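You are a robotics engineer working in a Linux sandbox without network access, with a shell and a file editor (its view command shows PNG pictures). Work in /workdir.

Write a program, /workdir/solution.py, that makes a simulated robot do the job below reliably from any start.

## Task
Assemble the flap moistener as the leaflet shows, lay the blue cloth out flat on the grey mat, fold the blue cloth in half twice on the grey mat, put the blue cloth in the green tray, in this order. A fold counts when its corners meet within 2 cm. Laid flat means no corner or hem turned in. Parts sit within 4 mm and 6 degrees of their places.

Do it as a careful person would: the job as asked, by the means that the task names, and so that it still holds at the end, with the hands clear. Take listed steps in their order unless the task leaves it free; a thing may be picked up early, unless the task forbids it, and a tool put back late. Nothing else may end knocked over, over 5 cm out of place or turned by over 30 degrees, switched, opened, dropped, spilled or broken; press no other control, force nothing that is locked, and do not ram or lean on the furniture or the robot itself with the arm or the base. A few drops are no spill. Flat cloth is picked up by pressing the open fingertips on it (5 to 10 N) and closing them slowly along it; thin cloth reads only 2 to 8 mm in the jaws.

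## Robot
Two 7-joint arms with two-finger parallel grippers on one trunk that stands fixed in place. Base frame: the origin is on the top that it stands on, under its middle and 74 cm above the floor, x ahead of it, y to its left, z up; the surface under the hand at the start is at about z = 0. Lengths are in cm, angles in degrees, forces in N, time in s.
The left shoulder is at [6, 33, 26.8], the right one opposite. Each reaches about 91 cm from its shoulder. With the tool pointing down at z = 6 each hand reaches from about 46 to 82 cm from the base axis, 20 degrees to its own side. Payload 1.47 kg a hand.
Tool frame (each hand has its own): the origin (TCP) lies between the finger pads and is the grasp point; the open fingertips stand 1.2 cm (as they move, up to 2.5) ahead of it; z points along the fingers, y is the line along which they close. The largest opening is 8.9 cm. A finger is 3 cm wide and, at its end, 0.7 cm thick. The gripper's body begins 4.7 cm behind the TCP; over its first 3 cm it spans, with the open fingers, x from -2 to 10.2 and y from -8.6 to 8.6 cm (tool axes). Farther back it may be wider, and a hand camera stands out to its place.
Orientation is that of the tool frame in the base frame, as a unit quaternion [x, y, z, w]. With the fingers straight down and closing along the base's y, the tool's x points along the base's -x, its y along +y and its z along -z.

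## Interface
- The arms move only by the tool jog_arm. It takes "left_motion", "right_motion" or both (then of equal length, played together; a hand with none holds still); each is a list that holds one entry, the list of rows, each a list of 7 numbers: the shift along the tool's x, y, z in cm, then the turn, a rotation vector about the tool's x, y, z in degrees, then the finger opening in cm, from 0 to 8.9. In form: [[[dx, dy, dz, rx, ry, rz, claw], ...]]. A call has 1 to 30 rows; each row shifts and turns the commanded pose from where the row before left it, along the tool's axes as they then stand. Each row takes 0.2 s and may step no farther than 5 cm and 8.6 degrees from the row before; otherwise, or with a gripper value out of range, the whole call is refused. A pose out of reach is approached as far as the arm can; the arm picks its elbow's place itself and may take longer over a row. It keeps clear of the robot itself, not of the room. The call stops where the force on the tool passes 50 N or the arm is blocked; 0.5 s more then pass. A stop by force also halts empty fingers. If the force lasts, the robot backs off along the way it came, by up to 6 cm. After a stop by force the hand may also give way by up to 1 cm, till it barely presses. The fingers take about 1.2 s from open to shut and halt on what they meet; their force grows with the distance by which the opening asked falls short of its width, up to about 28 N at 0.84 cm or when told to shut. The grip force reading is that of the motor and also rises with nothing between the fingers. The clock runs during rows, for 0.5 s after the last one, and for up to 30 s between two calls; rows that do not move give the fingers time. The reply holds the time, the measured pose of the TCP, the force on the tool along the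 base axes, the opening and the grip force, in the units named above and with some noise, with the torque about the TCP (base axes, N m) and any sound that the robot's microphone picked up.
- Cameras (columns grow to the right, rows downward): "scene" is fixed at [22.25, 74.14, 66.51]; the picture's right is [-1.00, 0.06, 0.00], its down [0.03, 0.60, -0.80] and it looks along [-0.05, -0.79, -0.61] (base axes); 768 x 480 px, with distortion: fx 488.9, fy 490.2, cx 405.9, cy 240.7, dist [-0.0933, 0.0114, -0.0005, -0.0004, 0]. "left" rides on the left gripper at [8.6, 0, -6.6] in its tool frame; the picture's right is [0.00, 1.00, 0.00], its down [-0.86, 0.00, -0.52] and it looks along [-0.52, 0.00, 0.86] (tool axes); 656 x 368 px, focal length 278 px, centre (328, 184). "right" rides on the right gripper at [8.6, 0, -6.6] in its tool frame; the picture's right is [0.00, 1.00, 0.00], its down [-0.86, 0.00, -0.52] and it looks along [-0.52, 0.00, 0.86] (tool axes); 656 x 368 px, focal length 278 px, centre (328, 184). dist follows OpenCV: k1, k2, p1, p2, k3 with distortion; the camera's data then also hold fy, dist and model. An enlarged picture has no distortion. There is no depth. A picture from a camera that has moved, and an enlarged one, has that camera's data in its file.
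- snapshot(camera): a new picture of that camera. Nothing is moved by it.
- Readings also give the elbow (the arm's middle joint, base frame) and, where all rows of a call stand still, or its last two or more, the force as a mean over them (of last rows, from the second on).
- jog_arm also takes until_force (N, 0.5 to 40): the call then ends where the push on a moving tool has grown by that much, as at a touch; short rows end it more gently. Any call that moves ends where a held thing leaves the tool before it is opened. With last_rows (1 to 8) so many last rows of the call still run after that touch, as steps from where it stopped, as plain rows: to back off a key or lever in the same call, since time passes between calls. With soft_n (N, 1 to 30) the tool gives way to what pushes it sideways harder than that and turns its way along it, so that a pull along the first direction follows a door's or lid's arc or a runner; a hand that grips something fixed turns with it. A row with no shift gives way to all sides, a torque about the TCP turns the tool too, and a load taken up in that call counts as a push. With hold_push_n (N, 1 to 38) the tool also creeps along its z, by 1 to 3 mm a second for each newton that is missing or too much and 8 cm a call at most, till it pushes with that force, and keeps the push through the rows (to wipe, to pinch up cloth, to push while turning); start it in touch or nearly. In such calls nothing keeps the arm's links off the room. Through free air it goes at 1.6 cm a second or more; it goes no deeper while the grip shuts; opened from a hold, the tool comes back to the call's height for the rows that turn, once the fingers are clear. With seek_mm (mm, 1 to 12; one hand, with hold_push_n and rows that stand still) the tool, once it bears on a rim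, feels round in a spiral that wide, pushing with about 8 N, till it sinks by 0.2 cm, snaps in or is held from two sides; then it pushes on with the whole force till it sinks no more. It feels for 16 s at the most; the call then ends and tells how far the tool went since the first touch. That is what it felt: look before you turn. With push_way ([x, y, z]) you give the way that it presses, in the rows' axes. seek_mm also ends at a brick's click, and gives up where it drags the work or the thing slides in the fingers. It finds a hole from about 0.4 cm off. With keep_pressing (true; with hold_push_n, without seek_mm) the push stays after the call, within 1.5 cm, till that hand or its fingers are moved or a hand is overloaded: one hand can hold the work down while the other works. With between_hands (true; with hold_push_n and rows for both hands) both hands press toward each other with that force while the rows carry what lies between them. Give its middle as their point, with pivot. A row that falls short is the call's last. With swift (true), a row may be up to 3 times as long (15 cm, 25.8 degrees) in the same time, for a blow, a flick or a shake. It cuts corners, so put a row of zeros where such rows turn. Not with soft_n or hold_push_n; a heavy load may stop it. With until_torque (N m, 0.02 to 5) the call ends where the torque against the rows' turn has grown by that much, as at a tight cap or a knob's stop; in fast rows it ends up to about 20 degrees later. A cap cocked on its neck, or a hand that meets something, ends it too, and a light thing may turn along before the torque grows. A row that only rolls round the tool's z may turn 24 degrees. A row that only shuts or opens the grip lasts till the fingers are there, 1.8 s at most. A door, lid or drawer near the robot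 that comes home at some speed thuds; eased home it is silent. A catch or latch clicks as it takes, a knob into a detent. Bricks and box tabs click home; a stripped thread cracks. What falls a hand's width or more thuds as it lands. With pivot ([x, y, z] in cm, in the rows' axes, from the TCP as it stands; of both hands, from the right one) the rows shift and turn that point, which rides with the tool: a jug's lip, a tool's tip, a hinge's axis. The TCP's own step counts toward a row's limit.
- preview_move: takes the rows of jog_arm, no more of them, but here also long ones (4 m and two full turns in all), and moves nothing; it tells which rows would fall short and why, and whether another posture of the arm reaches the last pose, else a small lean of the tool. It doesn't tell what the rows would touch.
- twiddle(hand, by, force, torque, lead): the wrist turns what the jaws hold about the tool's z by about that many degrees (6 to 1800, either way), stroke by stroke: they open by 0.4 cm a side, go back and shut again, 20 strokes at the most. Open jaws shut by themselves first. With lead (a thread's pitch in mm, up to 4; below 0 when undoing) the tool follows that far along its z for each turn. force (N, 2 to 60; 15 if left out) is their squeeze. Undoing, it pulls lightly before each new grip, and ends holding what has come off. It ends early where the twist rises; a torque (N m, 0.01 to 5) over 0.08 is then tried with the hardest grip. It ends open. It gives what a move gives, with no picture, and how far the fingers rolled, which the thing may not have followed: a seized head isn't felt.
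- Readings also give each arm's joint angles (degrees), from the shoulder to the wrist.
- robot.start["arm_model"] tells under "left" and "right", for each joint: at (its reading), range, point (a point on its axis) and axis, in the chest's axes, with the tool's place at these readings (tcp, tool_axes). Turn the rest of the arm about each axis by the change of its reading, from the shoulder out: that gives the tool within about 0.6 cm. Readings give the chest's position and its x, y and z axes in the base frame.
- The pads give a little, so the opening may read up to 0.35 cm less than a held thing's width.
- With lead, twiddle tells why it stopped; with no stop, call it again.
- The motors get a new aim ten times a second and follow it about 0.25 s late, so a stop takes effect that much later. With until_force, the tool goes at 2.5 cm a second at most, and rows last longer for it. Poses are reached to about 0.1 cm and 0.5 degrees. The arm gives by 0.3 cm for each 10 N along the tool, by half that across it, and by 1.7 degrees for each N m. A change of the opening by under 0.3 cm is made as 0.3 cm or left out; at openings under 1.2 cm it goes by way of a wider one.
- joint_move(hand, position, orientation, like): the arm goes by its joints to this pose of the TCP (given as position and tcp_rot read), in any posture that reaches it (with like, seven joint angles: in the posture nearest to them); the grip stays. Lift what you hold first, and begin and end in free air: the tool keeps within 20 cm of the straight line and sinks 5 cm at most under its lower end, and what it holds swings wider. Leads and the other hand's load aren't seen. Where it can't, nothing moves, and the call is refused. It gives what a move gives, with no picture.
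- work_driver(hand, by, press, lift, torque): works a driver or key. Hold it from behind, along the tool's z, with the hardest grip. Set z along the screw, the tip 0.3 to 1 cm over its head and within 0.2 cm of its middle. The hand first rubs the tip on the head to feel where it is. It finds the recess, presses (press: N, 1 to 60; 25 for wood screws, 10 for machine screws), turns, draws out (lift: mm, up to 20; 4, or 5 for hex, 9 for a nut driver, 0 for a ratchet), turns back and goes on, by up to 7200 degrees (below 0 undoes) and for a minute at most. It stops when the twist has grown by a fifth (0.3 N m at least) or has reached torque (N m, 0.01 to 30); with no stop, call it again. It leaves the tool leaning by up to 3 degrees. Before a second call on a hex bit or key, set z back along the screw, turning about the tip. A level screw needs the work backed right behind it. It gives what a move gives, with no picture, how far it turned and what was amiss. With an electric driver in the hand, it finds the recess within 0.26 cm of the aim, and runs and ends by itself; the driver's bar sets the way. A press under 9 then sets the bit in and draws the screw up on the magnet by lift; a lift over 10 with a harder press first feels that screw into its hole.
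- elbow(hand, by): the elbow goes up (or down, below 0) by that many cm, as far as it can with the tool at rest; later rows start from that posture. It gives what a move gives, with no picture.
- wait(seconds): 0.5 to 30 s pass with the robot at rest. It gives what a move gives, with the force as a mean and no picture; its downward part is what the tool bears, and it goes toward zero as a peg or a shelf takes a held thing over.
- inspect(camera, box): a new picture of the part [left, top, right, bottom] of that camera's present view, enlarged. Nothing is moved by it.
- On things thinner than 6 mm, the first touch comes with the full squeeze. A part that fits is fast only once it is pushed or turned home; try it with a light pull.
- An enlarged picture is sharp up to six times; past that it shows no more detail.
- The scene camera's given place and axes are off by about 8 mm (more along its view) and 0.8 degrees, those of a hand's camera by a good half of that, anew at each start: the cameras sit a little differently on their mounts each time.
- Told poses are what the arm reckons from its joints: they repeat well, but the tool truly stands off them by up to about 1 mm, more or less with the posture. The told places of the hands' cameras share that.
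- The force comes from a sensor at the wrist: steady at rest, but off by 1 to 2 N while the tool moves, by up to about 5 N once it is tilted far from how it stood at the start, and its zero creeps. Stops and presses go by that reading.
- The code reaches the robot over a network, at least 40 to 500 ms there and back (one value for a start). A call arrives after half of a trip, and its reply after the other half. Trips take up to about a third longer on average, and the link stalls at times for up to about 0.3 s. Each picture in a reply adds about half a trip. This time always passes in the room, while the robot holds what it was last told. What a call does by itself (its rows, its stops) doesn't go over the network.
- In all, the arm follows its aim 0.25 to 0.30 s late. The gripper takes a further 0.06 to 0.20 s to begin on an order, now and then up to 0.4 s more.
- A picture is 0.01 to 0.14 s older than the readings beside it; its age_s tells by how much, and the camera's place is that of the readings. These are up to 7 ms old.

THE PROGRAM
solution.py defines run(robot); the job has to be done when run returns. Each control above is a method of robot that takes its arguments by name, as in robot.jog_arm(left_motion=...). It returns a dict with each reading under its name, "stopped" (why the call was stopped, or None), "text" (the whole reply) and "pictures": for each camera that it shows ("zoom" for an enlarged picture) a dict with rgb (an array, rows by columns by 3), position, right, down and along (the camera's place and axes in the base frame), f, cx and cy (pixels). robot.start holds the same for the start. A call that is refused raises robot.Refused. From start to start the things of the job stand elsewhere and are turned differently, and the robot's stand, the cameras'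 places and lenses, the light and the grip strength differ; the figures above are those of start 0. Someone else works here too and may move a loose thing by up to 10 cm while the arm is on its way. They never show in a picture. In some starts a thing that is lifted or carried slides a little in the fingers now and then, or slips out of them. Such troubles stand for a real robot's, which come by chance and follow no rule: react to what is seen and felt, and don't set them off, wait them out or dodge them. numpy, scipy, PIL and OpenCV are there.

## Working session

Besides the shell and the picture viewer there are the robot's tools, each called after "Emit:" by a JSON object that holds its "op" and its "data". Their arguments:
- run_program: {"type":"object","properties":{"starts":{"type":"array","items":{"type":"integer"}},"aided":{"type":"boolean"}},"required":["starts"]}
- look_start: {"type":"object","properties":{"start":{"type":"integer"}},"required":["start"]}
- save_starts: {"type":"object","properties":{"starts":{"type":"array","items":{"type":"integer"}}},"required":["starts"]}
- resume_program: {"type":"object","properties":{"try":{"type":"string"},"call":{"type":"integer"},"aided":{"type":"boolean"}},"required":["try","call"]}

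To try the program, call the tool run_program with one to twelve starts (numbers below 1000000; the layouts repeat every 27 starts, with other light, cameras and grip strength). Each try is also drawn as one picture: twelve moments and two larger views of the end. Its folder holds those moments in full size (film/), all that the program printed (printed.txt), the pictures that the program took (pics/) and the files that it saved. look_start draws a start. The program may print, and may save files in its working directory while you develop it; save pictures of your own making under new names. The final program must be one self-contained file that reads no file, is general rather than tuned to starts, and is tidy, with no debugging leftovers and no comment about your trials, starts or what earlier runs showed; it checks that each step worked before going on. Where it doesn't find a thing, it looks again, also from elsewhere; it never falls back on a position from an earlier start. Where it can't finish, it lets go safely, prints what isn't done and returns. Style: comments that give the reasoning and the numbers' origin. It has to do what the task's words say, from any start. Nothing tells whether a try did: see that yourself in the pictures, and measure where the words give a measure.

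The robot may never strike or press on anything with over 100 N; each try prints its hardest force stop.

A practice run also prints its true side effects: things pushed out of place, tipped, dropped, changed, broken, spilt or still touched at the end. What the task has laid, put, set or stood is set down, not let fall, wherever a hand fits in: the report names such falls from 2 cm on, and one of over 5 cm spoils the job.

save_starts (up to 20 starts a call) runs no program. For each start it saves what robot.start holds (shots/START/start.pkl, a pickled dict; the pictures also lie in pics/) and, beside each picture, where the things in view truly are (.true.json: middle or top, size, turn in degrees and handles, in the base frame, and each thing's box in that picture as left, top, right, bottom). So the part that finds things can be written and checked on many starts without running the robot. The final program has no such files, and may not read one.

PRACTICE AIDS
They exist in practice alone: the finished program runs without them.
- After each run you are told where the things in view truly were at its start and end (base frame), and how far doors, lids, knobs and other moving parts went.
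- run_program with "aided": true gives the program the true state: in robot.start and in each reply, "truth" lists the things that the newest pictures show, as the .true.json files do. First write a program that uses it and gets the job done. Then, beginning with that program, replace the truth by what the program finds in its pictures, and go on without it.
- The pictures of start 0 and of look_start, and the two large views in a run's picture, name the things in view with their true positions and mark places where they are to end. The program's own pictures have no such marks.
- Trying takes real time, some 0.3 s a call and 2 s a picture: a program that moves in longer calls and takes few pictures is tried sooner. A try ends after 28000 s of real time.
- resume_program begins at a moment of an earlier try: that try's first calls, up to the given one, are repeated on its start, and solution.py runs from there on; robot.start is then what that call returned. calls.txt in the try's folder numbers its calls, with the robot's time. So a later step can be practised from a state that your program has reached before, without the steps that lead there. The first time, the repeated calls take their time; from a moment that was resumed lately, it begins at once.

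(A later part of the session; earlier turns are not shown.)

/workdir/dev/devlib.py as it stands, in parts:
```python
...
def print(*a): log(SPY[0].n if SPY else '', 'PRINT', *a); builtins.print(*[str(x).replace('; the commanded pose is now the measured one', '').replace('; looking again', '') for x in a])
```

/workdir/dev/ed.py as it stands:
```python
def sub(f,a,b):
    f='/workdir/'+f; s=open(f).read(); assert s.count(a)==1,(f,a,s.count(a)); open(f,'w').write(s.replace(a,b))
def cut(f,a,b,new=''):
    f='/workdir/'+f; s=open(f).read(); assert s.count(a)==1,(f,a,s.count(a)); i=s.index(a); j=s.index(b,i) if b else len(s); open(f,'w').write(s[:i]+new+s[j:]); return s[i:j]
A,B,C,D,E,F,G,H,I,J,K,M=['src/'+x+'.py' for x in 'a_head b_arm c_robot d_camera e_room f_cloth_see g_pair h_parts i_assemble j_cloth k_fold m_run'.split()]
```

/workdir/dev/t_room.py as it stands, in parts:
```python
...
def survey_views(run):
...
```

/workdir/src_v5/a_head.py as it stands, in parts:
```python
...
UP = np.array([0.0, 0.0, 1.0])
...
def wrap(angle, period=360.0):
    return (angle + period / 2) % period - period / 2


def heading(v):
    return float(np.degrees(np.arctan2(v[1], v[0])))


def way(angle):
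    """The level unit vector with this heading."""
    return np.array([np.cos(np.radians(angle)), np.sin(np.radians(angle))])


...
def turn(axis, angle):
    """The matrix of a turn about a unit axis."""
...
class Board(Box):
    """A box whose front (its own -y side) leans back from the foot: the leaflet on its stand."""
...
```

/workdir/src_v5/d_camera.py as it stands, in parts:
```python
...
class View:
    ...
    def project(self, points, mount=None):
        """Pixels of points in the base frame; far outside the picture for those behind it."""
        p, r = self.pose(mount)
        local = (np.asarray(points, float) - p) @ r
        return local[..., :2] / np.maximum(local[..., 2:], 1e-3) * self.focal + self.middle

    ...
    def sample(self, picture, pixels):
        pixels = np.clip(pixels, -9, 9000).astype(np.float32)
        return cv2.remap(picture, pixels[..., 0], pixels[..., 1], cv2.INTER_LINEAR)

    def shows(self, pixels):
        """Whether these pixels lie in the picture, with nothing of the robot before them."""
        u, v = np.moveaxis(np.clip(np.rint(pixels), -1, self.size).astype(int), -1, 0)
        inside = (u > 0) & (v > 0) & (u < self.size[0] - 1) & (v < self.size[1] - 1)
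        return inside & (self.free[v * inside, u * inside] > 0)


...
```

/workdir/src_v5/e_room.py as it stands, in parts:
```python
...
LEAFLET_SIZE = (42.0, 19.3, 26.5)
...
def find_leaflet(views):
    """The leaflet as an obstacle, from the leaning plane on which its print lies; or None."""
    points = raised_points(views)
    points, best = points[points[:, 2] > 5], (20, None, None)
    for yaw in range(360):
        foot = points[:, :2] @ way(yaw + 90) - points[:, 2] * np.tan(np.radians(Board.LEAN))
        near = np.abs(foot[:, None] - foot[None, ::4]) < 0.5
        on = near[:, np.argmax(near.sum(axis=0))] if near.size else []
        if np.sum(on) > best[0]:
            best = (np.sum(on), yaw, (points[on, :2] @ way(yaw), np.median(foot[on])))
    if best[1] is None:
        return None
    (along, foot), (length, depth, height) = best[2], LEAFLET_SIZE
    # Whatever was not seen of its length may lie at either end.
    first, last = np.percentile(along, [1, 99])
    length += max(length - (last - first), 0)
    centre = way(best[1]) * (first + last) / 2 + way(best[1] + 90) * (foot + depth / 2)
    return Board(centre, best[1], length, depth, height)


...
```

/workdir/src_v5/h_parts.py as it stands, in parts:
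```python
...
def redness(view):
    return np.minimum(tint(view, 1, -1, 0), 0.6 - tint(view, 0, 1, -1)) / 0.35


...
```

```bash
cd /workdir; cat src/h_parts.py
```

```text
# ---------------------------------------------------------------------------------------------
# The moistener's parts, and seeing them
# ---------------------------------------------------------------------------------------------
# All measures were taken from enlarged pictures. A part's own frame has its origin under the
# middle and x along the length. Edges are rows (point, tangent); solids are rows of planes.

EDGE_STEP = 0.25


def block(x, y, z):
    """A box between these bounds, as planes (outward normal, offset)."""
    bounds = np.sort([x, y, z], axis=1)
    return np.c_[np.r_[-np.eye(3), np.eye(3)], np.r_[-bounds[:, 0], bounds[:, 1]]]


def circle(axis, centre, radius):
    """Points and tangents round the x axis (0) or the z axis (2)."""
    angles = np.linspace(0, 2 * np.pi, int(2 * np.pi * radius / EDGE_STEP), endpoint=False)
    out = np.roll(np.c_[0 * angles, np.cos(angles), np.sin(angles)], axis, axis=1)
    return np.c_[np.add(centre, radius * out), np.cross(np.eye(3)[axis], out)]


def drum(axis, centre, radius, length):
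    """A cylinder as planes."""
    rim = circle(axis, (0, 0, 0), 1.0)[:, :3]
    normals = np.r_[rim, np.eye(3)[[axis]], -np.eye(3)[[axis]]]
    return np.c_[normals, normals @ centre + np.r_[np.full(len(rim), radius), [length / 2] * 2]]


def stroke(a, b):
    """Points and tangents from a to b."""
    count = max(int(dist(a, b) / EDGE_STEP), 1)
    shares = (np.arange(count)[:, None] + 0.5) / count
    return np.c_[a + shares * np.subtract(b, a), np.tile(unit(np.subtract(b, a)), (count, 1))]


def mirrored(*strokes):
    """These strokes (a, b) in all four quarters of a part."""
    return np.vstack([stroke(np.multiply(a, signs), np.multiply(b, signs)) for a, b in strokes
                      for signs in itertools.product((1, -1), (1, -1), (1,))])


def border(x, y, z, notch=0.0):
    """The edges of a level rectangle with these half sides, less a notch in either end."""
    return mirrored(((0, y, z), (x - 0.1, y, z)), ((x, notch, z), (x, y - 0.1, z)))


def frame_of(outer, inner, z):
    """The four bars of a frame with these outer and inner half sides, as solids."""
    return [block(*xy, z) for s in (-1, 1) for xy in (
        ((-outer[0], outer[0]), (s * inner[1], s * outer[1])),
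        ((s * inner[0], s * outer[0]), (-outer[1], outer[1])))]


def hidden(solids, points, eye):
    """Which of these points lie behind one of the solids, as seen from the eye."""
    behind = np.zeros(len(points), bool)
    for planes in solids:
        outside = points @ planes[:, :3].T - planes[:, 3] + 0.04
        slope = (eye - points) @ planes[:, :3].T
        crossing = -outside / np.where(np.abs(slope) < 1e-9, 1e-9, slope)
        enter = np.where(slope < 0, crossing, 0).max(axis=1).clip(0)
        behind |= enter < np.where(slope >= 0, crossing, 1).min(axis=1)
    return behind


def redness(view):
    return np.minimum(tint(view, 1, -1, 0), 0.6 - tint(view, 0, 1, -1)) / 0.35


def navy(view):
    return tint(view, -1, 0, 1) / 0.4


def orange(view):
    return np.minimum(tint(view, 1, -1, 0) / 0.3, tint(view, 0, 1, -1) / 0.45)


def neutral(view):
    return 1.5 - np.maximum(np.abs(tint(view, 1, -1, 0)), np.abs(tint(view, 0, 1, -1))) / 0.16


def pale(view):
    light = brightness(view)
    return np.minimum(neutral(view), (light - np.percentile(light, 70)) / 0.35 + 1.4)


class Part:
    """What a part looks like, how it is handled, and where it is (origin `p`, axes `r`).

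    The jaws take it across `width`, with the fingertips `grip` over its origin. In its place
    its origin stands `seat` over that of the part that bears it, and it passes that part's top
    at `entry`. The fingers may have to leave it up to `short` over its place.
    """

    rest = 0.0           # the height of its origin where it lies ready
    round = False
    short = 0.0
    spare = 1.6          # how much wider than the part the jaws open
    pitches = (0, 12, -12, 24, -24)

    def __init__(self):
        self.p, self.r = None, np.eye(3)

    @property
    def yaw(self):
        return heading(self.r[:2, 0])

    def put(self, xy, yaw, z=None):
        self.p, self.r = at(xy, self.rest if z is None else z), turn(UP, yaw)

    def box(self):
        return Box(self.p, self.yaw, *self.size[:2], self.p[2] + self.size[2])

    def middle(self):
        return self.p + self.r[:, 2] * self.size[2] / 2

    def corners(self, margin=0.0):
        signs = np.array(list(itertools.product((-1, 1), repeat=3)))
        return self.middle() + signs * (np.divide(self.size, 2) + margin) @ self.r.T

    def hull(self):
        """Points whose outline in a picture covers the part."""
        return self.edges[:, :3] * (1.03, 1.04, 1) @ self.r.T + self.p

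    def contour(self, eye):
        """The edges that may show from this point of its own frame."""
        return self.edges

    def hides(self, points, eye):
        return hidden(self.solids, (points - self.p) @ self.r, (eye - self.p) @ self.r)


class Foot(Part):
    name, size, colour = "foot", (11.2, 8.0, 1.6), staticmethod(redness)
    solids = [block((-5.53, 5.53), (-3.93, 3.93), (0.05, 1.0)),
              *frame_of((5.0, 3.6), (4.5, 3.1), (1, 1.6)),
              *frame_of((5.0, 3.6), (4.28, 2.88), (1, 1.38))]
    edges = np.vstack([border(5.55, 3.95, 0.05), border(5.55, 3.95, 0.95), border(5.0, 3.6, 1.6),
                       border(5.0, 3.6, 1.0), border(4.5, 3.1, 1.6), border(4.28, 2.88, 1.38),
                       border(4.28, 2.88, 1.0)])
    outline = border(5.5, 3.9, 0.9)
    face = np.vstack([border(4.8, 3.3, 1.6), border(3, 2, 1)])


class Well(Part):
    name, size, colour = "well", (8.4, 5.6, 5.2), staticmethod(navy)
    width, grip, seat, entry = 5.6, 2.0, 1.0, 1.6
    solids = [block((-4.2, 4.2), (-2.8, 2.8), (0, 0.45)),
              *frame_of((4.2, 2.8), (3.6, 2.3), (0, 5.2))]
    edges = np.vstack([border(4.2, 2.8, 5.2, 0.75), border(3.6, 2.3, 5.2, 0.75),
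                       border(4.2, 2.8, 0), mirrored(((4.2, 2.8, 0.2), (4.2, 2.8, 5.0)),
                                                     ((4.2, 0.45, 3.9), (4.2, 0.45, 4.9)))])
    outline = border(4.2, 2.8, 5.2)
    face = border(3.8, 2.45, 5.2, 0.8)


class Wick(Part):
    name, size, colour, round = "wick", (4.0, 4.0, 1.7), staticmethod(orange), True
    # The fingers fit into the well only lengthwise, nearly upright and with 0.2 cm to spare.
    width, grip, seat, entry, pitches = 4.0, 0.8, 0.45, 5.2, (0, 6, -6)
    solids = [drum(2, (0, 0, 0.85), 1.98, 1.7)]
    edges = np.vstack([circle(2, (0, 0, 0.02), 1.98), circle(2, (0, 0, 1.68), 1.98)])
    outline = circle(2, (0, 0, 1.7), 2.0)
    face = np.vstack([circle(2, (0, 0, 1.7), 1.5), circle(2, (0, 0, 1.7), 0.7)])


class Roller(Part):
    name, size, colour = "roller", (8.8, 3.8, 3.8), staticmethod(pale)
    rest = 0.3           # on its chock
    # The fingertips meet the well's rim when the stubs have just entered the notches.
    width, grip, seat, entry, short = 3.8, 1.4, 2.35, 5.2, 1.55
    pitches = (0, 10, -10)
    solids = [drum(0, (0, 0, 1.9), 1.9, 7.0), drum(0, (0, 0, 1.9), 0.4, 8.8)]
    edges = np.vstack([circle(0, (s * x, 0, 1.9), radius) for s in (-1, 1)
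                       for x, radius in ((3.47, 1.87), (4.37, 0.38))])
    outline = border(3.6, 2.0, 2.0)
    face = np.vstack([border(3.0, 1.3, 2.0), border(2.5, 0.5, 2.0)])

    def contour(self, eye):
        """Its ends, and the lines where the sight grazes the drum and the stubs."""
        toward, lines = (eye - UP * 1.9) * (0, 1, 1), [self.edges]
        for radius, first, last in ((1.9, -3.3, 3.3), (0.4, 3.6, 4.3), (0.4, -4.3, -3.6)):
            graze = np.degrees(np.arccos(radius / np.linalg.norm(toward)))
            for angle in (graze, -graze):
                _, y, z = turn((1, 0, 0), angle) @ unit(toward) * radius + UP * 1.9
                lines.append(stroke((first, y, z), (last, y, z)))
        return np.vstack(lines)


class Collar(Part):
    name, size, colour = "collar", (9.8, 6.3, 1.1), staticmethod(neutral)
    # It is held by its thin plate; the fingertips below that meet the well's rim first.
    width, grip, seat, entry, short = 5.7, 0.3, 4.4, 6.15, 0.55
    pitches = (0, 8, -8)
    solids = [*frame_of((4.9, 2.85), (3.75, 1.85), (0.8, 1.1)),
              *(block((s * 4.6, s * 4.9), (-2.85, 2.85), (0, 0.8)) for s in (-1, 1)),
              *(block((s * 3.05, s * 4.6), (t * 2.9, t * 3.15), (0.1, 1.05))
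                for s in (-1, 1) for t in (-1, 1))]
    edges = np.vstack([border(4.9, 2.85, 1.1), border(3.75, 1.85, 1.1), border(3.75, 1.85, 0.8),
                       mirrored(((0, 2.85, 0.8), (3.0, 2.85, 0.8)), ((4.9, 0, 0), (4.9, 2.8, 0)),
                                ((3.1, 3.15, 1.05), (4.6, 3.15, 1.05)),
                                ((3.1, 3.15, 0.1), (4.6, 3.15, 0.1)))])
    outline = np.vstack([border(4.9, 2.9, 1.0), border(3.7, 1.8, 1.0)])
    face = border(4.3, 2.35, 1.1)


def grain(picture, faint):
    """The edges' directions as (cos, sin) of twice the normal's angle, 1 long where distinct."""
    gx, gy = (cv2.Sobel(picture, cv2.CV_32F, *order, scale=1 / 8) for order in ((1, 0), (0, 1)))
    both = np.dstack([(gx * gx - gy * gy).sum(axis=2), 2 * (gx * gy).sum(axis=2)])
    return both / (np.linalg.norm(both, axis=2, keepdims=True) + 3 * faint ** 2)


def doubled(tangents):
    """What grain() gives on edges that run along these level or picture directions."""
    x, y = tangents[..., 0], tangents[..., 1]
    return np.stack([y * y - x * x, -2 * x * y], axis=-1) / (x * x + y * y + 1e-12)[..., None]


def search(views, part, centre, reach, taken=()):
    """Likely places of a part within reach of a point, best first: (score, xy, yaw).

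    The score joins the part's colour with its outline, of which the weaker pair of sides counts.
    """
    chart, z = Chart(centre, reach + 7, 0.3), part.rest + part.outline[0, 2]
    layers = np.array([grain(chart.lay(view, view.log, z), 0.04) for view in views])
    edges = np.nansum(layers, axis=0) / np.maximum(np.isfinite(layers).sum(axis=0), 1)
    edges = cv2.GaussianBlur(np.float32(edges), (0, 0), 0.7)
    colour = np.clip(chart.merge(views, part.colour, z), 0, 1)
    lengthwise = np.abs(part.outline[:, 3]) > 0.7
    groups = [part.outline[(lengthwise == side) & (np.sign(part.outline[:, int(side)]) == sign)]
              for side in (False, True) for sign in (-1, 1)]
    best, yaws = np.zeros(chart.xy.shape[:2]), np.zeros(chart.xy.shape[:2])
    for yaw in range(0, 180, 180 if part.round else 6):
        r, sides = turn(UP, yaw), []
        for group in groups:
            weights = doubled(group[:, 3:] @ r.T) / len(group)
            sides.append(sum(gather(edges[..., k], chart.stamp(group[:, :3] @ r.T, weights[:, k]))
                             for k in (0, 1)))
        inside = gather(colour, chart.stamp(part.face[:, :3] @ r.T, 1 / len(part.face)))
        score = np.prod(np.clip(sides, 0.02, 1), axis=0) ** 0.25 * inside ** 2
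        yaws[score > best] = yaw
        best = np.maximum(best, score)
    best[np.linalg.norm(chart.xy - centre[:2], axis=2) > reach] = 0
    for other in taken:
        best[np.linalg.norm(chart.xy - other.p[:2], axis=2) < 3] = 0
    places = []
    for _ in range(4):
        score, xy = chart.peak(best)
        places.append((score, xy, yaws.flat[np.argmax(best)]))
        best[np.linalg.norm(chart.xy - xy, axis=2) < 3] = 0
    return places


class Fit:
    """Fits a part's pose to its edges in one view.

    The pose is changed by shifts along and turns about `axes`; `spreads` tell how far each of
    these six is likely to be off. `screens` are other parts that may hide some of it; `least`
    is the share of its edges that should show all the same.
    """

    def __init__(self, view, part, spreads, axes=np.eye(3), screens=(), least=0.5):
        self.view, self.part, self.axes, self.screens = view, part, axes, screens
        eye = (view.pose()[0] - part.p) @ part.r
        self.least = least * np.sum(~hidden(part.solids, part.contour(eye)[:, :3], eye))
        self.spreads, self.middle, self.r = np.array(spreads), part.middle(), part.r
        self.scale = view.focal / dist(self.middle, view.pose()[0])      # pixels to a centimetre
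        self.field = view.free[..., None] * grain(
            cv2.GaussianBlur(view.log, (0, 0), 0.03 * self.scale), 0.4 / self.scale)

    def posed(self, change):
        r = from_rotvec(self.axes @ change[3:]) @ self.r
        return self.middle + self.axes @ change[:3] - r[:, 2] * self.part.size[2] / 2, r

    def edges(self, change):
        """The points and tangents, in its own frame, of the edges that the part shows."""
        (p, r), eye = self.posed(change), self.view.pose()[0]
        edges = self.part.contour((eye - p) @ r)
        shown = ~hidden(self.part.solids, edges[:, :3], (eye - p) @ r)
        for screen in self.screens:
            shown &= ~screen.hides(edges[:, :3] @ r.T + p, eye)
        return edges[shown, :3], edges[shown, 3:]

    def scan(self, change, spans, step, count):
        """The best few distinct changes on a grid of +-spans round this one."""
        view, soft = self.view, cv2.GaussianBlur(self.field, (0, 0), step * self.scale / 2)
        # A turn of 14 degrees moves the part's ends by about 1 cm.
        steps = np.repeat([step, step * 14], 3)
        marks = [np.arange(-(span // s), span // s + 1) * s for span, s in zip(spans, steps)]
        shifts, changes, scores = np.array(list(itertools.product(*marks[:3]))), [], []
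        for swing in itertools.product(*marks[3:]):
            turned = change + np.r_[0, 0, 0, swing]
            (p, r), (points, tangents) = self.posed(turned), self.edges(turned)
            changes.append(turned + np.pad(shifts, ((0, 0), (0, 3))))
            if len(points) == 0:
                scores.append(np.zeros(len(shifts)))
                continue
            points = points @ r.T + p
            along = view.project(points + 0.05 * tangents @ r.T) - view.project(points)
            values = view.sample(soft, view.project(points + (shifts @ self.axes.T)[:, None]))
            scores.append((values * doubled(along)).sum(axis=(1, 2)) / max(len(points), self.least))
        changes, scores, best = np.vstack(changes), np.concatenate(scores), []
        while len(best) < count and scores.max() > -1:
            best.append(changes[np.argmax(scores)])
            scores[np.abs((changes - best[-1]) / steps).max(axis=1) < 2.5] = -1
        return best

    def refine(self, change):
        """(share of the edges found, change) after drawing the edges onto those in the view."""
        view, share = self.view, 0.0
        for reach in (0.12, 0.08, 0.06):
            (p, r), (points, tangents) = self.posed(change), self.edges(change)
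            if len(points) < 10:
                return 0.0, change
            pixels, across, offsets, slopes = across_edges(
                view, points @ r.T + p, tangents @ r.T, max(round(reach * self.scale), 2))
            shift, height = strongest(offsets, np.linalg.norm(slopes, axis=2))
            found, shown = pixels + shift[:, None] * across, view.shows(pixels)
            weight = np.clip(height / 0.15, 0, 1) * shown

            def misses(change):
                p, r = self.posed(change)
                off = ((view.project(points @ r.T + p) - found) * across).sum(axis=1)
                return np.r_[weight * off / self.scale / 0.025, change / self.spreads]

            fit = optimize.least_squares(misses, change, loss=lambda z: soft_loss(z, len(points)))
            change, near = fit.x, np.abs(fit.fun[:len(points)]) < 1.6 * weight
            share = np.sum(near & (weight > 0.4)) / max(shown.sum(), self.least)
        return float(share), change

    def adopt(self, spans):
        """Search within +-spans and give the part the pose found; False if it is not there.

        A true fit finds 0.7 to 1 of the edges, a false one seldom more than 0.4.
        """
        close = np.sign(spans) * np.repeat([0.25, 3], 3)
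        self.share, change = max((self.refine(self.scan(rough, close, 0.07, 1)[0])
                                  for rough in self.scan(np.zeros(6), spans, 0.2, 3)),
                                 key=lambda fitted: fitted[0])
        if self.share > 0.56:
            self.part.p, self.part.r = self.posed(change)
        return self.share > 0.56


def soft_loss(squares, count):
    """Cauchy's loss and its derivatives for the first `count` misses, squares for the rest."""
    soft = np.arange(len(squares)) < count
    slope = np.where(soft, 1 / (1 + squares), 1.0)
    return np.array([np.where(soft, np.log1p(squares), squares), slope, -slope ** 2 * soft])
```

```bash
cd /workdir; cat src/i_assemble.py; cat dev/devlib.py dev/tail.py dev/build.sh
```

```text
# ---------------------------------------------------------------------------------------------
# Assembling the moistener
# ---------------------------------------------------------------------------------------------

HOVER = 6.5      # from this far over a grasp the hand's camera has the part in mid picture
LIFT = 1.3       # parts are carried this low, so that one that slips out comes to no harm
LYING = (9, 9, 0.2, 0.6, 0.6, 30)      # spreads for a part that lies on the level
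ASKEW = (9, 9, 1.0, 8, 8, 30)          # and for one that may have landed on something


def grasp_pose(part, origin, side, pitch):
    """The tool's pose with the jaws shut on a part whose origin is there."""
    r = hand_down(side, pitch)
    return origin + UP * part.grip - r[:, 2] * tip_lead(part.width), r


def sides_for(part, yaw):
    """The headings of the camera with which a hand holds a part in line with this yaw."""
    return (yaw + 90, yaw - 90) if part.round else (yaw, yaw + 180)


class Assembly:
    """The leaflet's steps: the well on the foot, then wick, roller and collar on the well."""

    def __init__(self, rig, mat, views):
        self.rig, self.mat = rig, mat
        self.foot, self.well, self.wick, self.roller, self.collar = self.parts = (
            Foot(), Well(), Wick(), Roller(), Collar())
        self.built, known = [self.foot], []
        for part in (self.foot, self.well, self.wick, self.collar, self.roller):
            part.put(*search(views, part, (28, 0), 70, known)[0][1:])
            known.append(part)
        self.rig.obstacles["chock"] = Box(self.roller.p, self.roller.yaw, 5.5, 5.5, 1.2)
        self.note()

    def note(self):
        self.rig.obstacles.update({part.name: part.box() for part in self.parts})

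    def others(self, part):
        return [other for other in self.parts if other is not part]

    def bearer(self, part):
        return self.foot if part is self.well else self.well

    # ---- finding ----

    def sight(self, arm, part, spans, spreads=LYING, view=None):
        """Correct a part's pose from where the hand is; False if it is not there."""
        view = view or self.rig.look(arm, part.corners(spans[0]))
        spans = (*spans[:5], 0 if part.round else spans[5])
        screens = [other for other in self.others(part) if dist(other.p, part.p) < 15
                   and not (part in self.built and other in self.built)]
        found = Fit(view, part, spreads, screens=screens).adopt(spans)
        self.note()
        return found

    def examine(self, part, spans, spreads=LYING):
        """Like sight(), with whichever idle hand gets the best view."""
        view = self.rig.look_down(part.corners(1.0), 25, enlarge=True)
        return self.sight(None, part, spans, spreads, view)

    def hunt(self, part):
        """Find a part that is not where it was: round that place first, then all over the top."""
        last, views, tried = at(part.p, 0), [], []
        taken = [other for other in self.others(part) if other not in self.built]
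        rounds = [[last], [last], [last + at(22 * way(a), 0) for a in (0, 90, 180, 270)]]
        for spots, reach in zip(rounds, (16, 25, 50)):
            for spot in spots:
                try:
                    views.append(self.rig.look_down(
                        Box(spot, 0, 16, 16, 1).corners()[::2], 45,
                        not_from=views[-1].pose()[0] if views else None))
                except Trouble:
                    continue
            for score, xy, yaw in search(views, part, last, reach, taken)[:3] if views else ():
                if score < 0.12 or any(dist(xy, other) < 1.5 for other in tried):
                    continue
                tried.append(xy)
                part.put(xy, yaw, part.p[2] if part in self.built else None)
                try:
                    if self.examine(part, (2, 2, 0, 0, 0, 18), ASKEW):
                        return
                except Trouble:
                    continue
            part.put(last, part.yaw, part.p[2])
        raise Trouble(f"the {part.name} is not to be found")

    def hunt_base(self):
        """Find the foot, with what stands on it; the well shows best once it is there."""
        lead = self.built[min(len(self.built) - 1, 1)]
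        if not self.examine(lead, (2, 2, 0, 0, 0, 18)):
            self.hunt(lead)
        self.align(lead)

    def align(self, lead):
        """Have the parts that are built so far stand where this one of them is seen."""
        for part in self.built:
            part.put(lead.p, lead.yaw, 0 if part is self.foot else self.seat_of(part)[2])
        self.note()

    def seat_of(self, part):
        return self.bearer(part).p + UP * part.seat

    # ---- choosing a hand ----

    def room(self, arm, part, origin, side, pitch, skip):
        """The clearance for taking or leaving a part there, and for hovering over that place."""
        (p, r), least = grasp_pose(part, origin, side, pitch), 2.5
        other = self.rig.fixed_bulk(self.rig.other(arm))
        for rise in (0, HOVER):
            room, q = self.rig.best_posture(arm, p + UP * rise, r, part.width + part.spare, skip,
                                            other)
            if q is None:
                return room
            least = min(least, room)
        return least - max(abs(q[6]) - 110, 0) / 40

    def placings(self, arm, part, pitch, seat, yaw):
        """(clearance, side) of the better way round for this hand to put a part in its place."""
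        skip = [other.name for other in (part, *self.built, self.well)]
        return max((self.room(arm, part, seat, side, pitch, skip)
                    - abs(wrap(side - side_of(arm.r))) / 900 * arm.busy, side)
                   for side in sides_for(part, yaw))

    def takings(self, part):
        """{(arm, pitch): (clearance, side)} for the ways to take a part where it lies."""
        sides = range(0, 360, 30) if part.round else (part.yaw, part.yaw + 180)
        skip = [part.name] + [other.name for other in self.built if dist(other.p, part.p) < 4]
        skip += ["chock"] * (part is self.roller)
        return {(arm, pitch): max((self.room(arm, part, part.p, side, pitch, skip)
                                   - abs(pitch) / 30, side) for side in sides)
                for arm in self.rig.arms.values() for pitch in part.pitches}

    def best_way(self, part, takings, seat, yaw):
        """(clearance, arm, side, pitch) of the best way to take a part and put it in place."""
        best = (-99.0, None, 0, 0)
        for (arm, pitch), (room, side) in sorted(takings.items(), key=lambda item: -item[1][0]):
            if room > best[0]:
                room = min(room, self.placings(arm, part, pitch, seat, yaw)[0] - abs(pitch) / 30)
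                best = max(best, (room, arm, side, pitch), key=lambda way_: way_[0])
        return best

    # ---- the foot ----

    def make_room(self):
        """Slide the foot a little where it lies too close to the robot for the hands to work."""
        foot, rest = self.foot, self.parts[1:]
        takings = {part: self.takings(part) for part in rest}
        limits = {part: min(max(takings[part].values())[0], 1.3) for part in rest}

        def lack(xy):
            """How much less room the hands have at a foot there than they have anyway."""
            return max(limits[part] - self.best_way(
                part, takings[part], at(xy, part.seat + (part is not self.well)), foot.yaw)[0]
                for part in rest)

        for _ in range(3):
            now = lack(foot.p)
            if now < 0.5:
                return
            slides = []
            for wall, aside in itertools.product(range(0, 360, 90), (0, 25, -25)):
                for length in (3, 6, 9, 13):
                    end = foot.p[:2] + length * way(foot.yaw + wall + aside)
                    lane = self.lane(end)
                    if lane < -0.5:
                        break
                    # The cloth will need the middle of the mat.
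                    cost = (max(lack(end), 0) + length / 30 + abs(aside) / 100 + max(1 - lane, 0)
                            + max(25 - dist(end, self.mat[:2]), 0) / 6)
                    slides.append((cost, wall, end))
            for cost, wall, end in sorted(slides, key=lambda slide: slide[0])[:6]:
                if cost < now and self.slide(foot.yaw + wall, 3.3 if wall % 180 == 0 else 1.9, end):
                    break
            else:
                return
            self.hunt_base()

    def lane(self, end):
        """The least gap to other things that the foot has at the end and midway of a slide."""
        foot = self.foot
        rim = Foot.outline[::3, :3] @ foot.r.T
        points = np.vstack([rim + at(foot.p[:2] + (end - foot.p[:2]) * s, 0) for s in (0.5, 1)])
        robot = np.vstack([MAST[:1]] + [arm.shape[:1] for arm in self.rig.arms.values()])
        return min(gap(np.c_[points, np.ones(len(points))], robot),
                   *(thing.distance(points).min() for name, thing in self.rig.obstacles.items()
                     if name != foot.name))

    def slide(self, toward, reach, end):
        """Draw the foot to `end` with shut fingertips in its pocket; False if no hand can."""
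        rig, foot = self.rig, self.foot
        start = at(foot.p[:2] + way(toward) * reach, 1.0)
        shift = at(end - foot.p[:2] + way(toward) * 0.3, 0)
        options = []
        for arm, side, lean in itertools.product(rig.arms.values(), (90, -90), LEANS):
            p, r, _ = tip_pose(start, toward + side, 0, lean)
            other = rig.fixed_bulk(rig.other(arm))
            room = min(rig.best_posture(arm, p + step, r, 0, [foot.name], other)[0]
                       for step in (0 * UP, 4 * UP, shift))
            options.append((min(room, 2) - np.linalg.norm(lean) / 30, arm, p, r))
        room, arm, p, r = max(options, key=lambda option: option[0])
        if room < -1:
            return False
        rig.travel(arm, p + 4 * UP, r, 0, [foot.name])
        rig.move(arm, p + 1.2 * UP)
        rig.move(arm, p - 0.3 * UP, step=0.15, until_force=2.5)
        if arm.p[2] - p[2] < 0.95:
            rig.move(arm, arm.aim_p + 0.1 * UP)
            rig.move(arm, arm.aim_p + shift, step=0.5, until_force=18)
            foot.p = foot.p + at(arm.p - p, 0) - at(way(toward) * 0.3, 0)
        rig.move(arm, arm.aim_p - at(way(toward) * 0.4, 0))
        rig.move(arm, arm.aim_p + 6 * UP)
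        return True

    # ---- taking and placing ----

    def take(self, part):
        """Pick a part up; returns the arm and its pitch."""
        rig = self.rig
        for _ in range(3):
            room, arm, side, pitch = self.best_way(part, self.takings(part), self.seat_of(part),
                                                   self.bearer(part).yaw)
            if room < -1.5:
                raise Trouble(f"no hand can take the {part.name} to its place")
            p, r = grasp_pose(part, part.p, side, pitch)
            rig.travel(arm, p + HOVER * UP, r, part.width + part.spare)
            before, yaw = part.p, part.yaw
            if not self.sight(arm, part, (2, 2, 0, 0, 0, 18), LYING if part.p[2] < 0.5 else ASKEW):
                self.hunt(part)
            elif dist(before, part.p) < 1.2 and (part.round or abs(wrap(yaw - part.yaw)) < 10):
                break
        else:
            raise Trouble(f"the {part.name} does not stay put")
        p, r = grasp_pose(part, part.p, side + (0 if part.round else wrap(part.yaw - yaw)), pitch)
        rig.move(arm, p + UP * (part.size[2] - part.grip + 1.0), r)
        if rig.move(arm, p, step=0.4, until_force=4):
            raise Trouble(f"the fingers met something beside the {part.name}")
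        rig.settle(arm, p, r, 0.08)
        # Asking for 1 cm less than the width gives the full squeeze.
        rig.move(arm, claw=part.width - 1.0)
        if not -0.6 < arm.opening - part.width < 0.35:
            raise Trouble(f"the jaws did not shut on the {part.name}")
        arm.busy, self.held = True, (arm.r.T @ (part.p - arm.p), arm.r.T @ part.r)
        if rig.move(arm, p + UP * (LIFT + 1.2 * (part is self.roller)), step=0.8):
            raise Trouble(f"the {part.name} slipped")
        return arm, pitch

    def follow_hand(self, arm, part):
        part.p, part.r = arm.p + arm.r @ self.held[0], arm.r @ self.held[1]

    def carry(self, arm, part, origin, side, pitch):
        """Bring the held part's origin to a place, as low over the top as the things allow."""
        self.follow_hand(arm, part)
        hull = part.hull()[::4]
        r = hand_down(side, pitch)
        self.rig.travel(arm, origin - r @ self.held[0], r, skip=[part.name],
                        load=np.c_[(hull - arm.p) @ arm.r, np.zeros(len(hull))])

    def free_spot(self, arm, part, near, lengths, side, pitch):
        """The spot of the top nearest the held part, at one of these lengths from a point."""
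        self.follow_hand(arm, part)
        hull = (part.hull()[::4] - part.p) @ arm.r @ hand_down(side, pitch).T
        things = [thing for name, thing in self.rig.obstacles.items() if name != part.name]
        for length in lengths:
            spots = [at(near[:2] + length * way(bearing), 0) for bearing in range(0, 360, 15)]
            for spot in sorted(spots, key=lambda spot: dist(spot, part.p)):
                if (min(thing.distance(hull + spot).min() for thing in things) > 1.2
                        and self.room(arm, part, spot + UP * LIFT, side, pitch, [part.name]) > 1):
                    return spot
        return None

    def see_held(self, arm, part):
        """Measure how the part sits in the fingers now: it may have slid or turned in them."""
        self.follow_hand(arm, part)
        view = self.rig.look(arm, part.corners(1.2))
        for sink, spans in ((0, (0.6, 0, 0.6, 0, 9, 0)), (1.2, (2.0, 0, 1.8, 0, 30, 0))):
            part.p = part.p + sink * arm.r[:, 2]
            fit = Fit(view, part, (3, 0.1, 1.0, 0.7, 12, 0.7), arm.r)
            if fit.adopt(spans) and (sink or fit.share > 0.75):
                self.held = (arm.r.T @ (part.p - arm.p), arm.r.T @ part.r)
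                return
            self.follow_hand(arm, part)
        raise Trouble(f"the {part.name} is not seen in the fingers")

    def aim(self, arm, part, origin, yaw):
        """The tool's pose that has the held part level, in line with this yaw and its origin there."""
        along = part.r[:, 0]
        if part.round:
            along = np.cross(np.cross(part.r[:, 2], arm.r[:, 1]), part.r[:, 2])
        top = np.cross(along, np.cross(UP, along)) if part is self.roller else part.r[:, 2]
        want = at(way(heading(along) + wrap(yaw - heading(along), 180)), 0)
        swing = Rotation.align_vectors([want, UP], [unit(along), unit(top)])[0].as_matrix()
        half = part.size[2] / 2
        return origin + UP * half + swing @ (arm.p - part.middle()), swing @ arm.r

    def place(self, arm, part, pitch):
        """Set the held part into its place and let go."""
        rig, bearer = self.rig, self.bearer(part)
        for attempt in range(5):
            room, side = self.placings(arm, part, pitch, self.seat_of(part), bearer.yaw)
            if room < -1.5:
                raise Trouble(f"this hand cannot put the {part.name} in its place")
            beside = self.free_spot(arm, part, bearer.p, (8, 10, 12, 14), side, pitch)
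            if beside is not None and dist(part.p[:2], bearer.p[:2]) > 15:
                self.carry(arm, part, beside + UP * LIFT, side, pitch)
                self.see_held(arm, part)
            # Held a little high and back, the part leaves its place open to the camera.
            self.carry(arm, part, at(bearer.p[:2] - way(side) * (1.5 if room > 1.5 else 0),
                                     bearer.p[2] + part.entry + 2.5), side, pitch)
            self.see_held(arm, part)
            view = rig.look(arm, bearer.corners(1.0))
            view.hide(part.hull())
            screens = [other for other in self.built if other is not bearer]
            fit = Fit(view, bearer, LYING, screens=screens, least=0.25)
            if not fit.adopt((0.4, 0.4, 0, 0, 0, 3)):
                self.hunt_base()
                continue
            seat = self.seat_of(part)
            p, r = self.aim(arm, part, seat, bearer.yaw)
            upright = grasp_pose(part, seat, side_of(r), pitch)
            if dist(p, upright[0]) > (0.75 if part.round else 1.6) or np.linalg.norm(
                    rotvec(r.T @ upright[1])) > (9 if part.round else 18):
                raise Trouble(f"the {part.name} has slid too far in the fingers")
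            if self.insert(arm, part, p, r):
                return
        raise Trouble(f"the {part.name} does not go into its place")

    def insert(self, arm, part, p, r):
        """Lower the held part to its place; there let go and rise. False if it is held up."""
        rig, over = self.rig, p + UP * (part.entry - part.seat + 0.5)
        if rig.move(arm, at(over, arm.aim_p[2]), r, step=1.5) or rig.move(arm, over, step=1.5):
            raise Trouble(f"the {part.name} slipped")
        rig.settle(arm, over, r)
        stopped = rig.move(arm, p + UP * (part.short - 0.15), step=0.15, until_force=5)
        if stopped and "left the tool" in stopped:
            raise Trouble(f"the {part.name} slipped")
        if arm.p[2] - p[2] > part.short + 0.3:
            rig.move(arm, over + 1.5 * UP, step=1.5)
            return False
        if stopped:
            rig.move(arm, arm.p + 0.05 * UP)
        opening = part.width + (0.3 if part.round else part.spare)
        rig.jog({arm: [(arm.aim_p, arm.aim_r, opening)]})
        arm.busy = False
        rig.move(arm, over + UP * (0.5 - part.grip), step=0.8)
        rig.move(arm, p + UP * (HOVER + 1), claw=part.width + part.spare)
        return True

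    def in_place(self, part, arm=None):
        """Look whether a part sits in its place, to better than the task's 4 mm and 6 degrees."""
        bearer = self.bearer(part)
        view = (self.rig.look(arm, bearer.corners(1.0)) if arm else
                self.rig.look_down(bearer.corners(1.0), 25, enlarge=True))
        part.put(bearer.p, bearer.yaw, self.seat_of(part)[2])
        if part.round and not Fit(view, bearer, LYING).adopt((0.8, 0.8, 0, 0, 0, 6)):
            return False
        seen = Fit(view, part, (9, 9, 0.6, 4, 4, 30), screens=self.built, least=0.3).adopt(
            (1.6, 1.6, 0.8, 0, 0, 0 if part.round else 12))
        miss = part.middle() - self.seat_of(part) - UP * part.size[2] / 2
        lean = abs(part.r[2, 0]) if part is self.roller else np.hypot(*part.r[:2, 2])
        # But for the wick, a part that lies level at the right height can only be in its place.
        return (seen and np.hypot(*miss[:2]) < (0.34 if part.round else 0.5) and abs(miss[2]) < 0.3
                and lean < np.radians(4)
                and (part.round or abs(wrap(part.yaw - bearer.yaw, 180)) < 4))

    def let_go(self, part):
        """After trouble: set down whatever is still held, and lift the hands clear."""
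        for arm in self.rig.arms.values():
            if arm.busy:
                if arm.opening > part.width - 0.7:
                    self.set_down(arm, part)
                self.follow_hand(arm, part)
                part.put(part.p, part.yaw)
                arm.busy = False
            if arm.p[2] < 13:
                self.rig.move(arm, at(arm.aim_p, 13), step=2)

    def set_down(self, arm, part):
        """Stand the held part on the nearest free spot of the top and open the jaws."""
        rig, side = self.rig, side_of(arm.r)
        self.follow_hand(arm, part)
        spot = self.free_spot(arm, part, part.p, (0, 4, 8, 12, 16, 22), side, 0)
        if spot is not None and dist(spot[:2], part.p[:2]) > 1:
            self.carry(arm, part, at(spot, part.p[2] + 2), side, 0)
            self.follow_hand(arm, part)
        rig.move(arm, *self.aim(arm, part, at(part.p, min(part.p[2], 3)), part.yaw), step=2)
        rig.move(arm, arm.aim_p - 3.5 * UP, step=0.25, until_force=4)
        rig.move(arm, claw=part.width + part.spare)

    def add(self, part):
        """One step of the leaflet, done anew until the part is seen in its place."""
        for _ in range(7):
            try:
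                arm, pitch = self.take(part)
                self.place(arm, part, pitch)
                if self.in_place(part, arm) or self.in_place(part):
                    self.built.append(part)
                    return self.align(self.well)
            except Trouble as trouble:
                print(f"{part.name}: {trouble}; looking again")
                self.let_go(part)
                self.hunt(part)
        raise Trouble(f"the {part.name} is not in its place")

    def build(self):
        self.hunt_base()
        self.make_room()
        for part in self.parts[1:]:
            self.add(part)


# ---- DEV ONLY ----
import builtins, pickle, time
_log = open('log.txt', 'w')
np.set_printoptions(precision=2, suppress=True, linewidth=200)
def log(*a): builtins.print(*a, file=_log, flush=True)
class Spy:
    def __init__(s, robot):
        s._r = robot; s.start = robot.start; s.Refused = robot.Refused; s.T = {}; s.n = 0; s.calls = open('spy.txt', 'w'); s.t0 = time.time(); s.note(robot.start); s.pics = []
        s.keep('start', robot.start); SPY.append(s)
    def note(s, r):
        for x in r.get('truth', []): s.T.setdefault(x['name'], {}).update(x)
        if 'left_position' in r: s.last = r
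    def keep(s, tag, r):
        for c, p in r.get('pictures', {}).items():
            q = {k: v for k, v in p.items() if k != 'rgb'}; q['png'] = cv2.imencode('.png', p['rgb'][..., ::-1])[1]
            s.pics.append(dict(n=s.n, tag=tag, cam=c, pic=q, truth=r.get('truth'), read={k: v for k, v in s.last.items() if k.startswith(('left_', 'right_', 'time'))}))
            pickle.dump(s.pics[-1], open('pics.pkl', 'ab'))
    def __getattr__(s, name):
        f = getattr(s._r, name)
        def call(**k):
            s.n += 1
            try: r = f(**k)
            except s._r.Refused as e:
                builtins.print(s.n, name, 'REFUSED', e, file=s.calls, flush=True); raise
            s.note(r); s.keep(k.get('camera', name), r)
            hs = [h for h in HANDS if h + '_motion' in k or k.get('hand') == h]
            o = {a: b for a, b in k.items() if not a.endswith('_motion') and a not in ('position', 'orientation', 'like', 'hand')}
            msg = [x[:170] for x in r['text'].split('\n') if 'left_position' in r and not x.startswith(('left_', 'right_', 'chest', 'time_s')) and 'joints allow' not in x]
            builtins.print(s.n, '%.0f' % (time.time() - s.t0), r.get('time_s', ''), name, o, *['%s%d p%s f%s o%s q%s' % (h[0].upper(), len(k[h + '_motion'][0]) if h + '_motion' in k else 0, r[h + '_position'], r[h + '_wrist_force'], r[h + '_opening'], [int(x) for x in r[h + '_joint angles']]) for h in hs if h + '_position' in r], *msg, file=s.calls, flush=True)
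            return r
        return call
def truth_obstacles(rig, T):
    for n, x in T.items():
        if 'centre' in x and 'size' in x and 'cloth' not in n:
            sz = x['size'] if n != 'white roller' else [3.8, 8.8, 4.2]
            rig.obstacles[n] = Box(x['centre'][:2], x['yaw'], sz[0], sz[1], x['foot_top_z'][1])
    if 'grey mat' in T and 'moistener leaflet' in T:
        m = np.array(T['grey mat']['top'][:2]); n = way(T['grey mat']['yaw'] + 90)
        if n @ (np.array(T['moistener leaflet']['centre'][:2]) - m) < 0: n = -n
        rig.obstacles['wall'] = Wall(m + 48.5 * n, n)
def cam_pose(eye, side, lean=0.0):
    r = hand_down(side, CAMERA_LEAN - lean)
    return np.asarray(eye, float) - r @ CAMERA_AT, r
def guarded(f):
    def run(robot):
        try: f(robot)
        except Exception as e:
            import traceback; log(traceback.format_exc()[-1200:]); builtins.print('EXC', repr(e)[:100])
    return run

def _wrap(cls, name, show):
    f = getattr(cls, name)
    def g(self, *a, **k):
        t0 = time.process_time(); r = f(self, *a, **k); m = show(self, a, r)
        if m is not None: log(SPY[0].n, name, m, '(%.0fs)' % (time.process_time() - t0) if time.process_time() - t0 > 3 else '')
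        return r
    setattr(cls, name, g)
SPY = []
FITS = open('fits.pkl', 'wb')
def _fit(s, a, r):
    p = s.part; pts = s.edges(np.zeros(6))[0] @ p.r.T + p.p; u = s.view.project(pts)
    pickle.dump(dict(n=SPY[0].n, name=p.name, share=s.share, u=u, shown=s.view.shows(u)), FITS); FITS.flush()
    return '%s %.2f %s yaw %.1f tilt %.1f moved %s' % (p.name, s.share, p.p, p.yaw, np.degrees(np.arccos(min(p.r[2, 2], 1))), (p.middle() - s.middle) @ s.axes)
_wrap(Fit, 'adopt', _fit)
_wrap(Assembly, 'take', lambda s, a, r: '%s %s pitch %s open %s' % (a[0].name, r[0].name, r[1], r[0].opening))
_wrap(Assembly, 'insert', lambda s, a, r: '%s %s' % (a[1].name, r))
_wrap(Assembly, 'in_place', lambda s, a, r: '%s %s %s' % (a[0].name, r, (a[0].p - s.seat_of(a[0])) @ s.bearer(a[0]).r))
_wrap(Assembly, 'slide', lambda s, a, r: '%s %s' % (a, r))
_wrap(Assembly, 'make_room', lambda s, a, r: '')
_wrap(Assembly, 'hunt', lambda s, a, r: a[0].name)
def print(*a): log(SPY[0].n if SPY else '', 'PRINT', *a); builtins.print(*[str(x).replace('; the commanded pose is now the measured one', '').replace('; looking again', '') for x in a])
run = guarded(run)
#!/bin/bash
cd /workdir; cat src/[a-y]_*.py dev/devlib.py "$@" > solution.py; python3 -m py_compile solution.py; date
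```

```bash
cd /workdir/dev; cp -r ../src ../src_v6; python3 - <<'EOF'
from ed import *
sub(E,'''    (along, foot), (length, depth, height) = best[2], LEAFLET_SIZE
    # Whatever was not seen of its length may lie at either end.
    first, last = np.percentile(along, [1, 99])
    length += max(length - (last - first), 0)
    centre = way(best[1]) * (first + last) / 2 + way(best[1] + 90) * (foot + depth / 2)
    return Board(centre, best[1], length, depth, height)
''','''    (_, yaw, (along, foot)), (length, depth, height) = best, LEAFLET_SIZE
    # Red drawings, where the views agree on them, reach to 3 cm from either end of that plane.
    s, z = np.meshgrid(np.median(along) + np.arange(-length, length, 0.4), np.arange(2, 24, 0.4))
    plane = np.dstack([s, foot + z * np.tan(np.radians(Board.LEAN)), z]) @ turn(UP, yaw).T
    shown = np.array([view.shows(view.project(plane)) for view in views])
    red = shown & [view.sample(redness(view), view.project(plane)) > 0.6 for view in views]
    agreed = ndimage.binary_opening(red.sum(axis=0) > np.maximum(0.7 * shown.sum(axis=0), 1))
    along = np.r_[np.percentile(along, [1, 99]), s[agreed]]
    # Whatever was not seen of its length may lie at either end.
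    length += max(length - 5 - np.ptp(along), 0)
    centre = way(yaw) * (along.min() + along.max()) / 2 + way(yaw + 90) * (foot + depth / 2)
    return Board(centre, yaw, length, depth, height)
''')
EOF
cat draw.py | head -20; cat > t_x.py <<'EOF'
from t_room import *
import glob,os
for run in sorted(glob.glob('/workdir/runs/056_start*'))+sorted(glob.glob('/workdir/runs/023_start*')):
    run=os.path.basename(run)
    try: vs,T=survey_views(run)
    except Exception as e: print(run,e); continue
    b=find_leaflet(vs[:12]); t=T['moistener leaflet']
    if b is None: print(run,None,len(vs)); continue
    print(run,len(vs),'len %.1f'%(2*b.half[0]),'off',np.round((b.centre[:2]-t['centre'][:2])@b.axes[:2,:2],1),'yaw %.1f'%wrap(heading(b.axes[:,0])-t['yaw'],180))
EOF
OMP_NUM_THREADS=1 python3 t_x.py
```

```text
from t_plan import *
def draw(rig,mat,quads=(),marks=(),S=4,title=''):
    im=np.full((130*S,110*S,3),255,np.uint8); P=lambda p:np.int32((np.array(p)[...,1::-1]*(-1,-1)+(50,85))*S) if 0 else np.int32(np.stack([(np.array(p)[...,0]+25)*S,(60-np.array(p)[...,1])*S],-1))
    cv2.fillPoly(im,[P(rectangle_at(mat[:2],way(mat[2]),46,34))],(215,215,215)); n=rig.obstacles['wall'].normal
    for d in (-30,48.5): cv2.line(im,*[tuple(P(mat[:2]+n*d+left_of(n)*s).tolist()) for s in (-150,150)],(0,0,0),1)
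    for k,t in rig.obstacles.items():
        if k!='wall': cv2.polylines(im,[P(rectangle_at(t.centre[:2],t.axes[:2,0],*2*t.half[:2]))],1,(0,0,200),1)
    for c,r in (((0,0),6),((6,33),5.4),((6,-33),5.4)): cv2.circle(im,P(c).tolist(),int(r*S),(0,0,0),-1)
    for c in ((6,33),(6,-33)): cv2.circle(im,P(c).tolist(),int(22*S),(150,150,150),1)
    for q,col in zip(quads,((255,0,0),(0,160,0),(200,0,200),(0,150,200))*3): cv2.polylines(im,[P(q)],1,col,2)
    for m in marks: cv2.circle(im,P(m).tolist(),2,(0,140,255),-1)
    cv2.putText(im,title,(5,20),0,.6,(0,0,0),1); return im
def chock(rig,T):
    t=T.get('roller chock') or T['white roller']; rig.obstacles['chock']=Box(t['centre'],t['yaw'],5.5,5.5,1.2)
if __name__=='__main__':
    ims=[]
    for s in map(int,sys.argv[1:]):
        rig,T,mat,job=setup(s); chock(rig,T); ims.append(draw(rig,mat,[rectangle_at(job.on_mat(-18,2),way(mat[2]),28.4,28.4)],title=str(s)))
    cv2.imwrite('../view/a.png',np.hstack(ims))
056_start1 12 len 45.0 off [-2.5 -0.3] yaw 0.0
056_start10 12 len 42.0 off [-0.6 -0.4] yaw 0.0
056_start14 12 len 42.0 off [-0.2 -0.3] yaw 0.0
056_start2 12 len 42.2 off [-1.2 -0. ] yaw 0.0
056_start25 12 len 42.8 off [-1.7 -0.4] yaw 0.0
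056_start3 12 len 45.8 off [-3.1 -0.3] yaw 0.0
056_start5 12 len 42.0 off [-0.6 -0.4] yaw -1.0
056_start6 12 len 60.9 off [ 0.3 -0.1] yaw 0.0
023_start1 12 len 42.0 off [-1.1 -0.3] yaw 0.0
023_start11 12 len 42.0 off [-0.5 -0.4] yaw -1.0
023_start13 12 len 42.0 off [-1.4 -0.3] yaw 0.0
023_start14 12 len 42.0 off [-0.9 -0.4] yaw 0.0
023_start2 12 len 42.0 off [-0.9  0. ] yaw 0.0
023_start20 12 len 42.0 off [-0.7 -0.3] yaw -0.0
023_start23 12 len 42.0 off [-0.9 -0.3] yaw -0.0
023_start3 12 len 42.0 off [-1.  -0.3] yaw 0.0
023_start5 12 len 42.0 off [-0.6 -0.4] yaw -1.0
023_start9 12 len 42.0 off [-0.4 -0.4] yaw -1.0
```

```bash
cd /workdir/dev; cat > t_x.py <<'EOF'
from t_room import *
import glob,os
rows=[]
for run in ('056_start6','056_start3','056_start1','056_start10'):
    vs,T=survey_views(run); vs=vs[:12]
    b=find_leaflet(vs); yaw=heading(b.axes[:,0]); c=np.array(T['moistener leaflet']['centre'][:2]); foot=b.centre[:2]@way(yaw+90)-19.3/2
    s,z=np.meshgrid(c@way(yaw)+np.arange(-35,35,0.2),np.arange(26,0,-0.2))
    plane=np.dstack([s, foot + z * np.tan(np.radians(Board.LEAN)), z]) @ turn(UP, yaw).T
    shown = np.array([view.shows(view.project(plane)) for view in vs])
    red=np.array([view.sample(redness(view), view.project(plane)) for view in vs]); red[~shown]=np.nan
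    col=np.array([view.sample(view.rgb, view.project(plane)) for view in vs]).astype(float); col[~shown]=np.nan
    import warnings; warnings.simplefilter('ignore')
    m=np.nanmedian(red,0); cm=np.nanmedian(col,0)
    g=lambda a: np.dstack([np.uint8(np.clip(np.nan_to_num(a),0,1)*255)]*3)
    rows.append(np.hstack([np.uint8(np.nan_to_num(cm))[...,::-1],g(m),g(shown.sum(0)/8)]))
cv2.imwrite('../view/a.png',np.vstack(rows))
EOF
OMP_NUM_THREADS=1 python3 t_x.py
```

```text
(no output)
```

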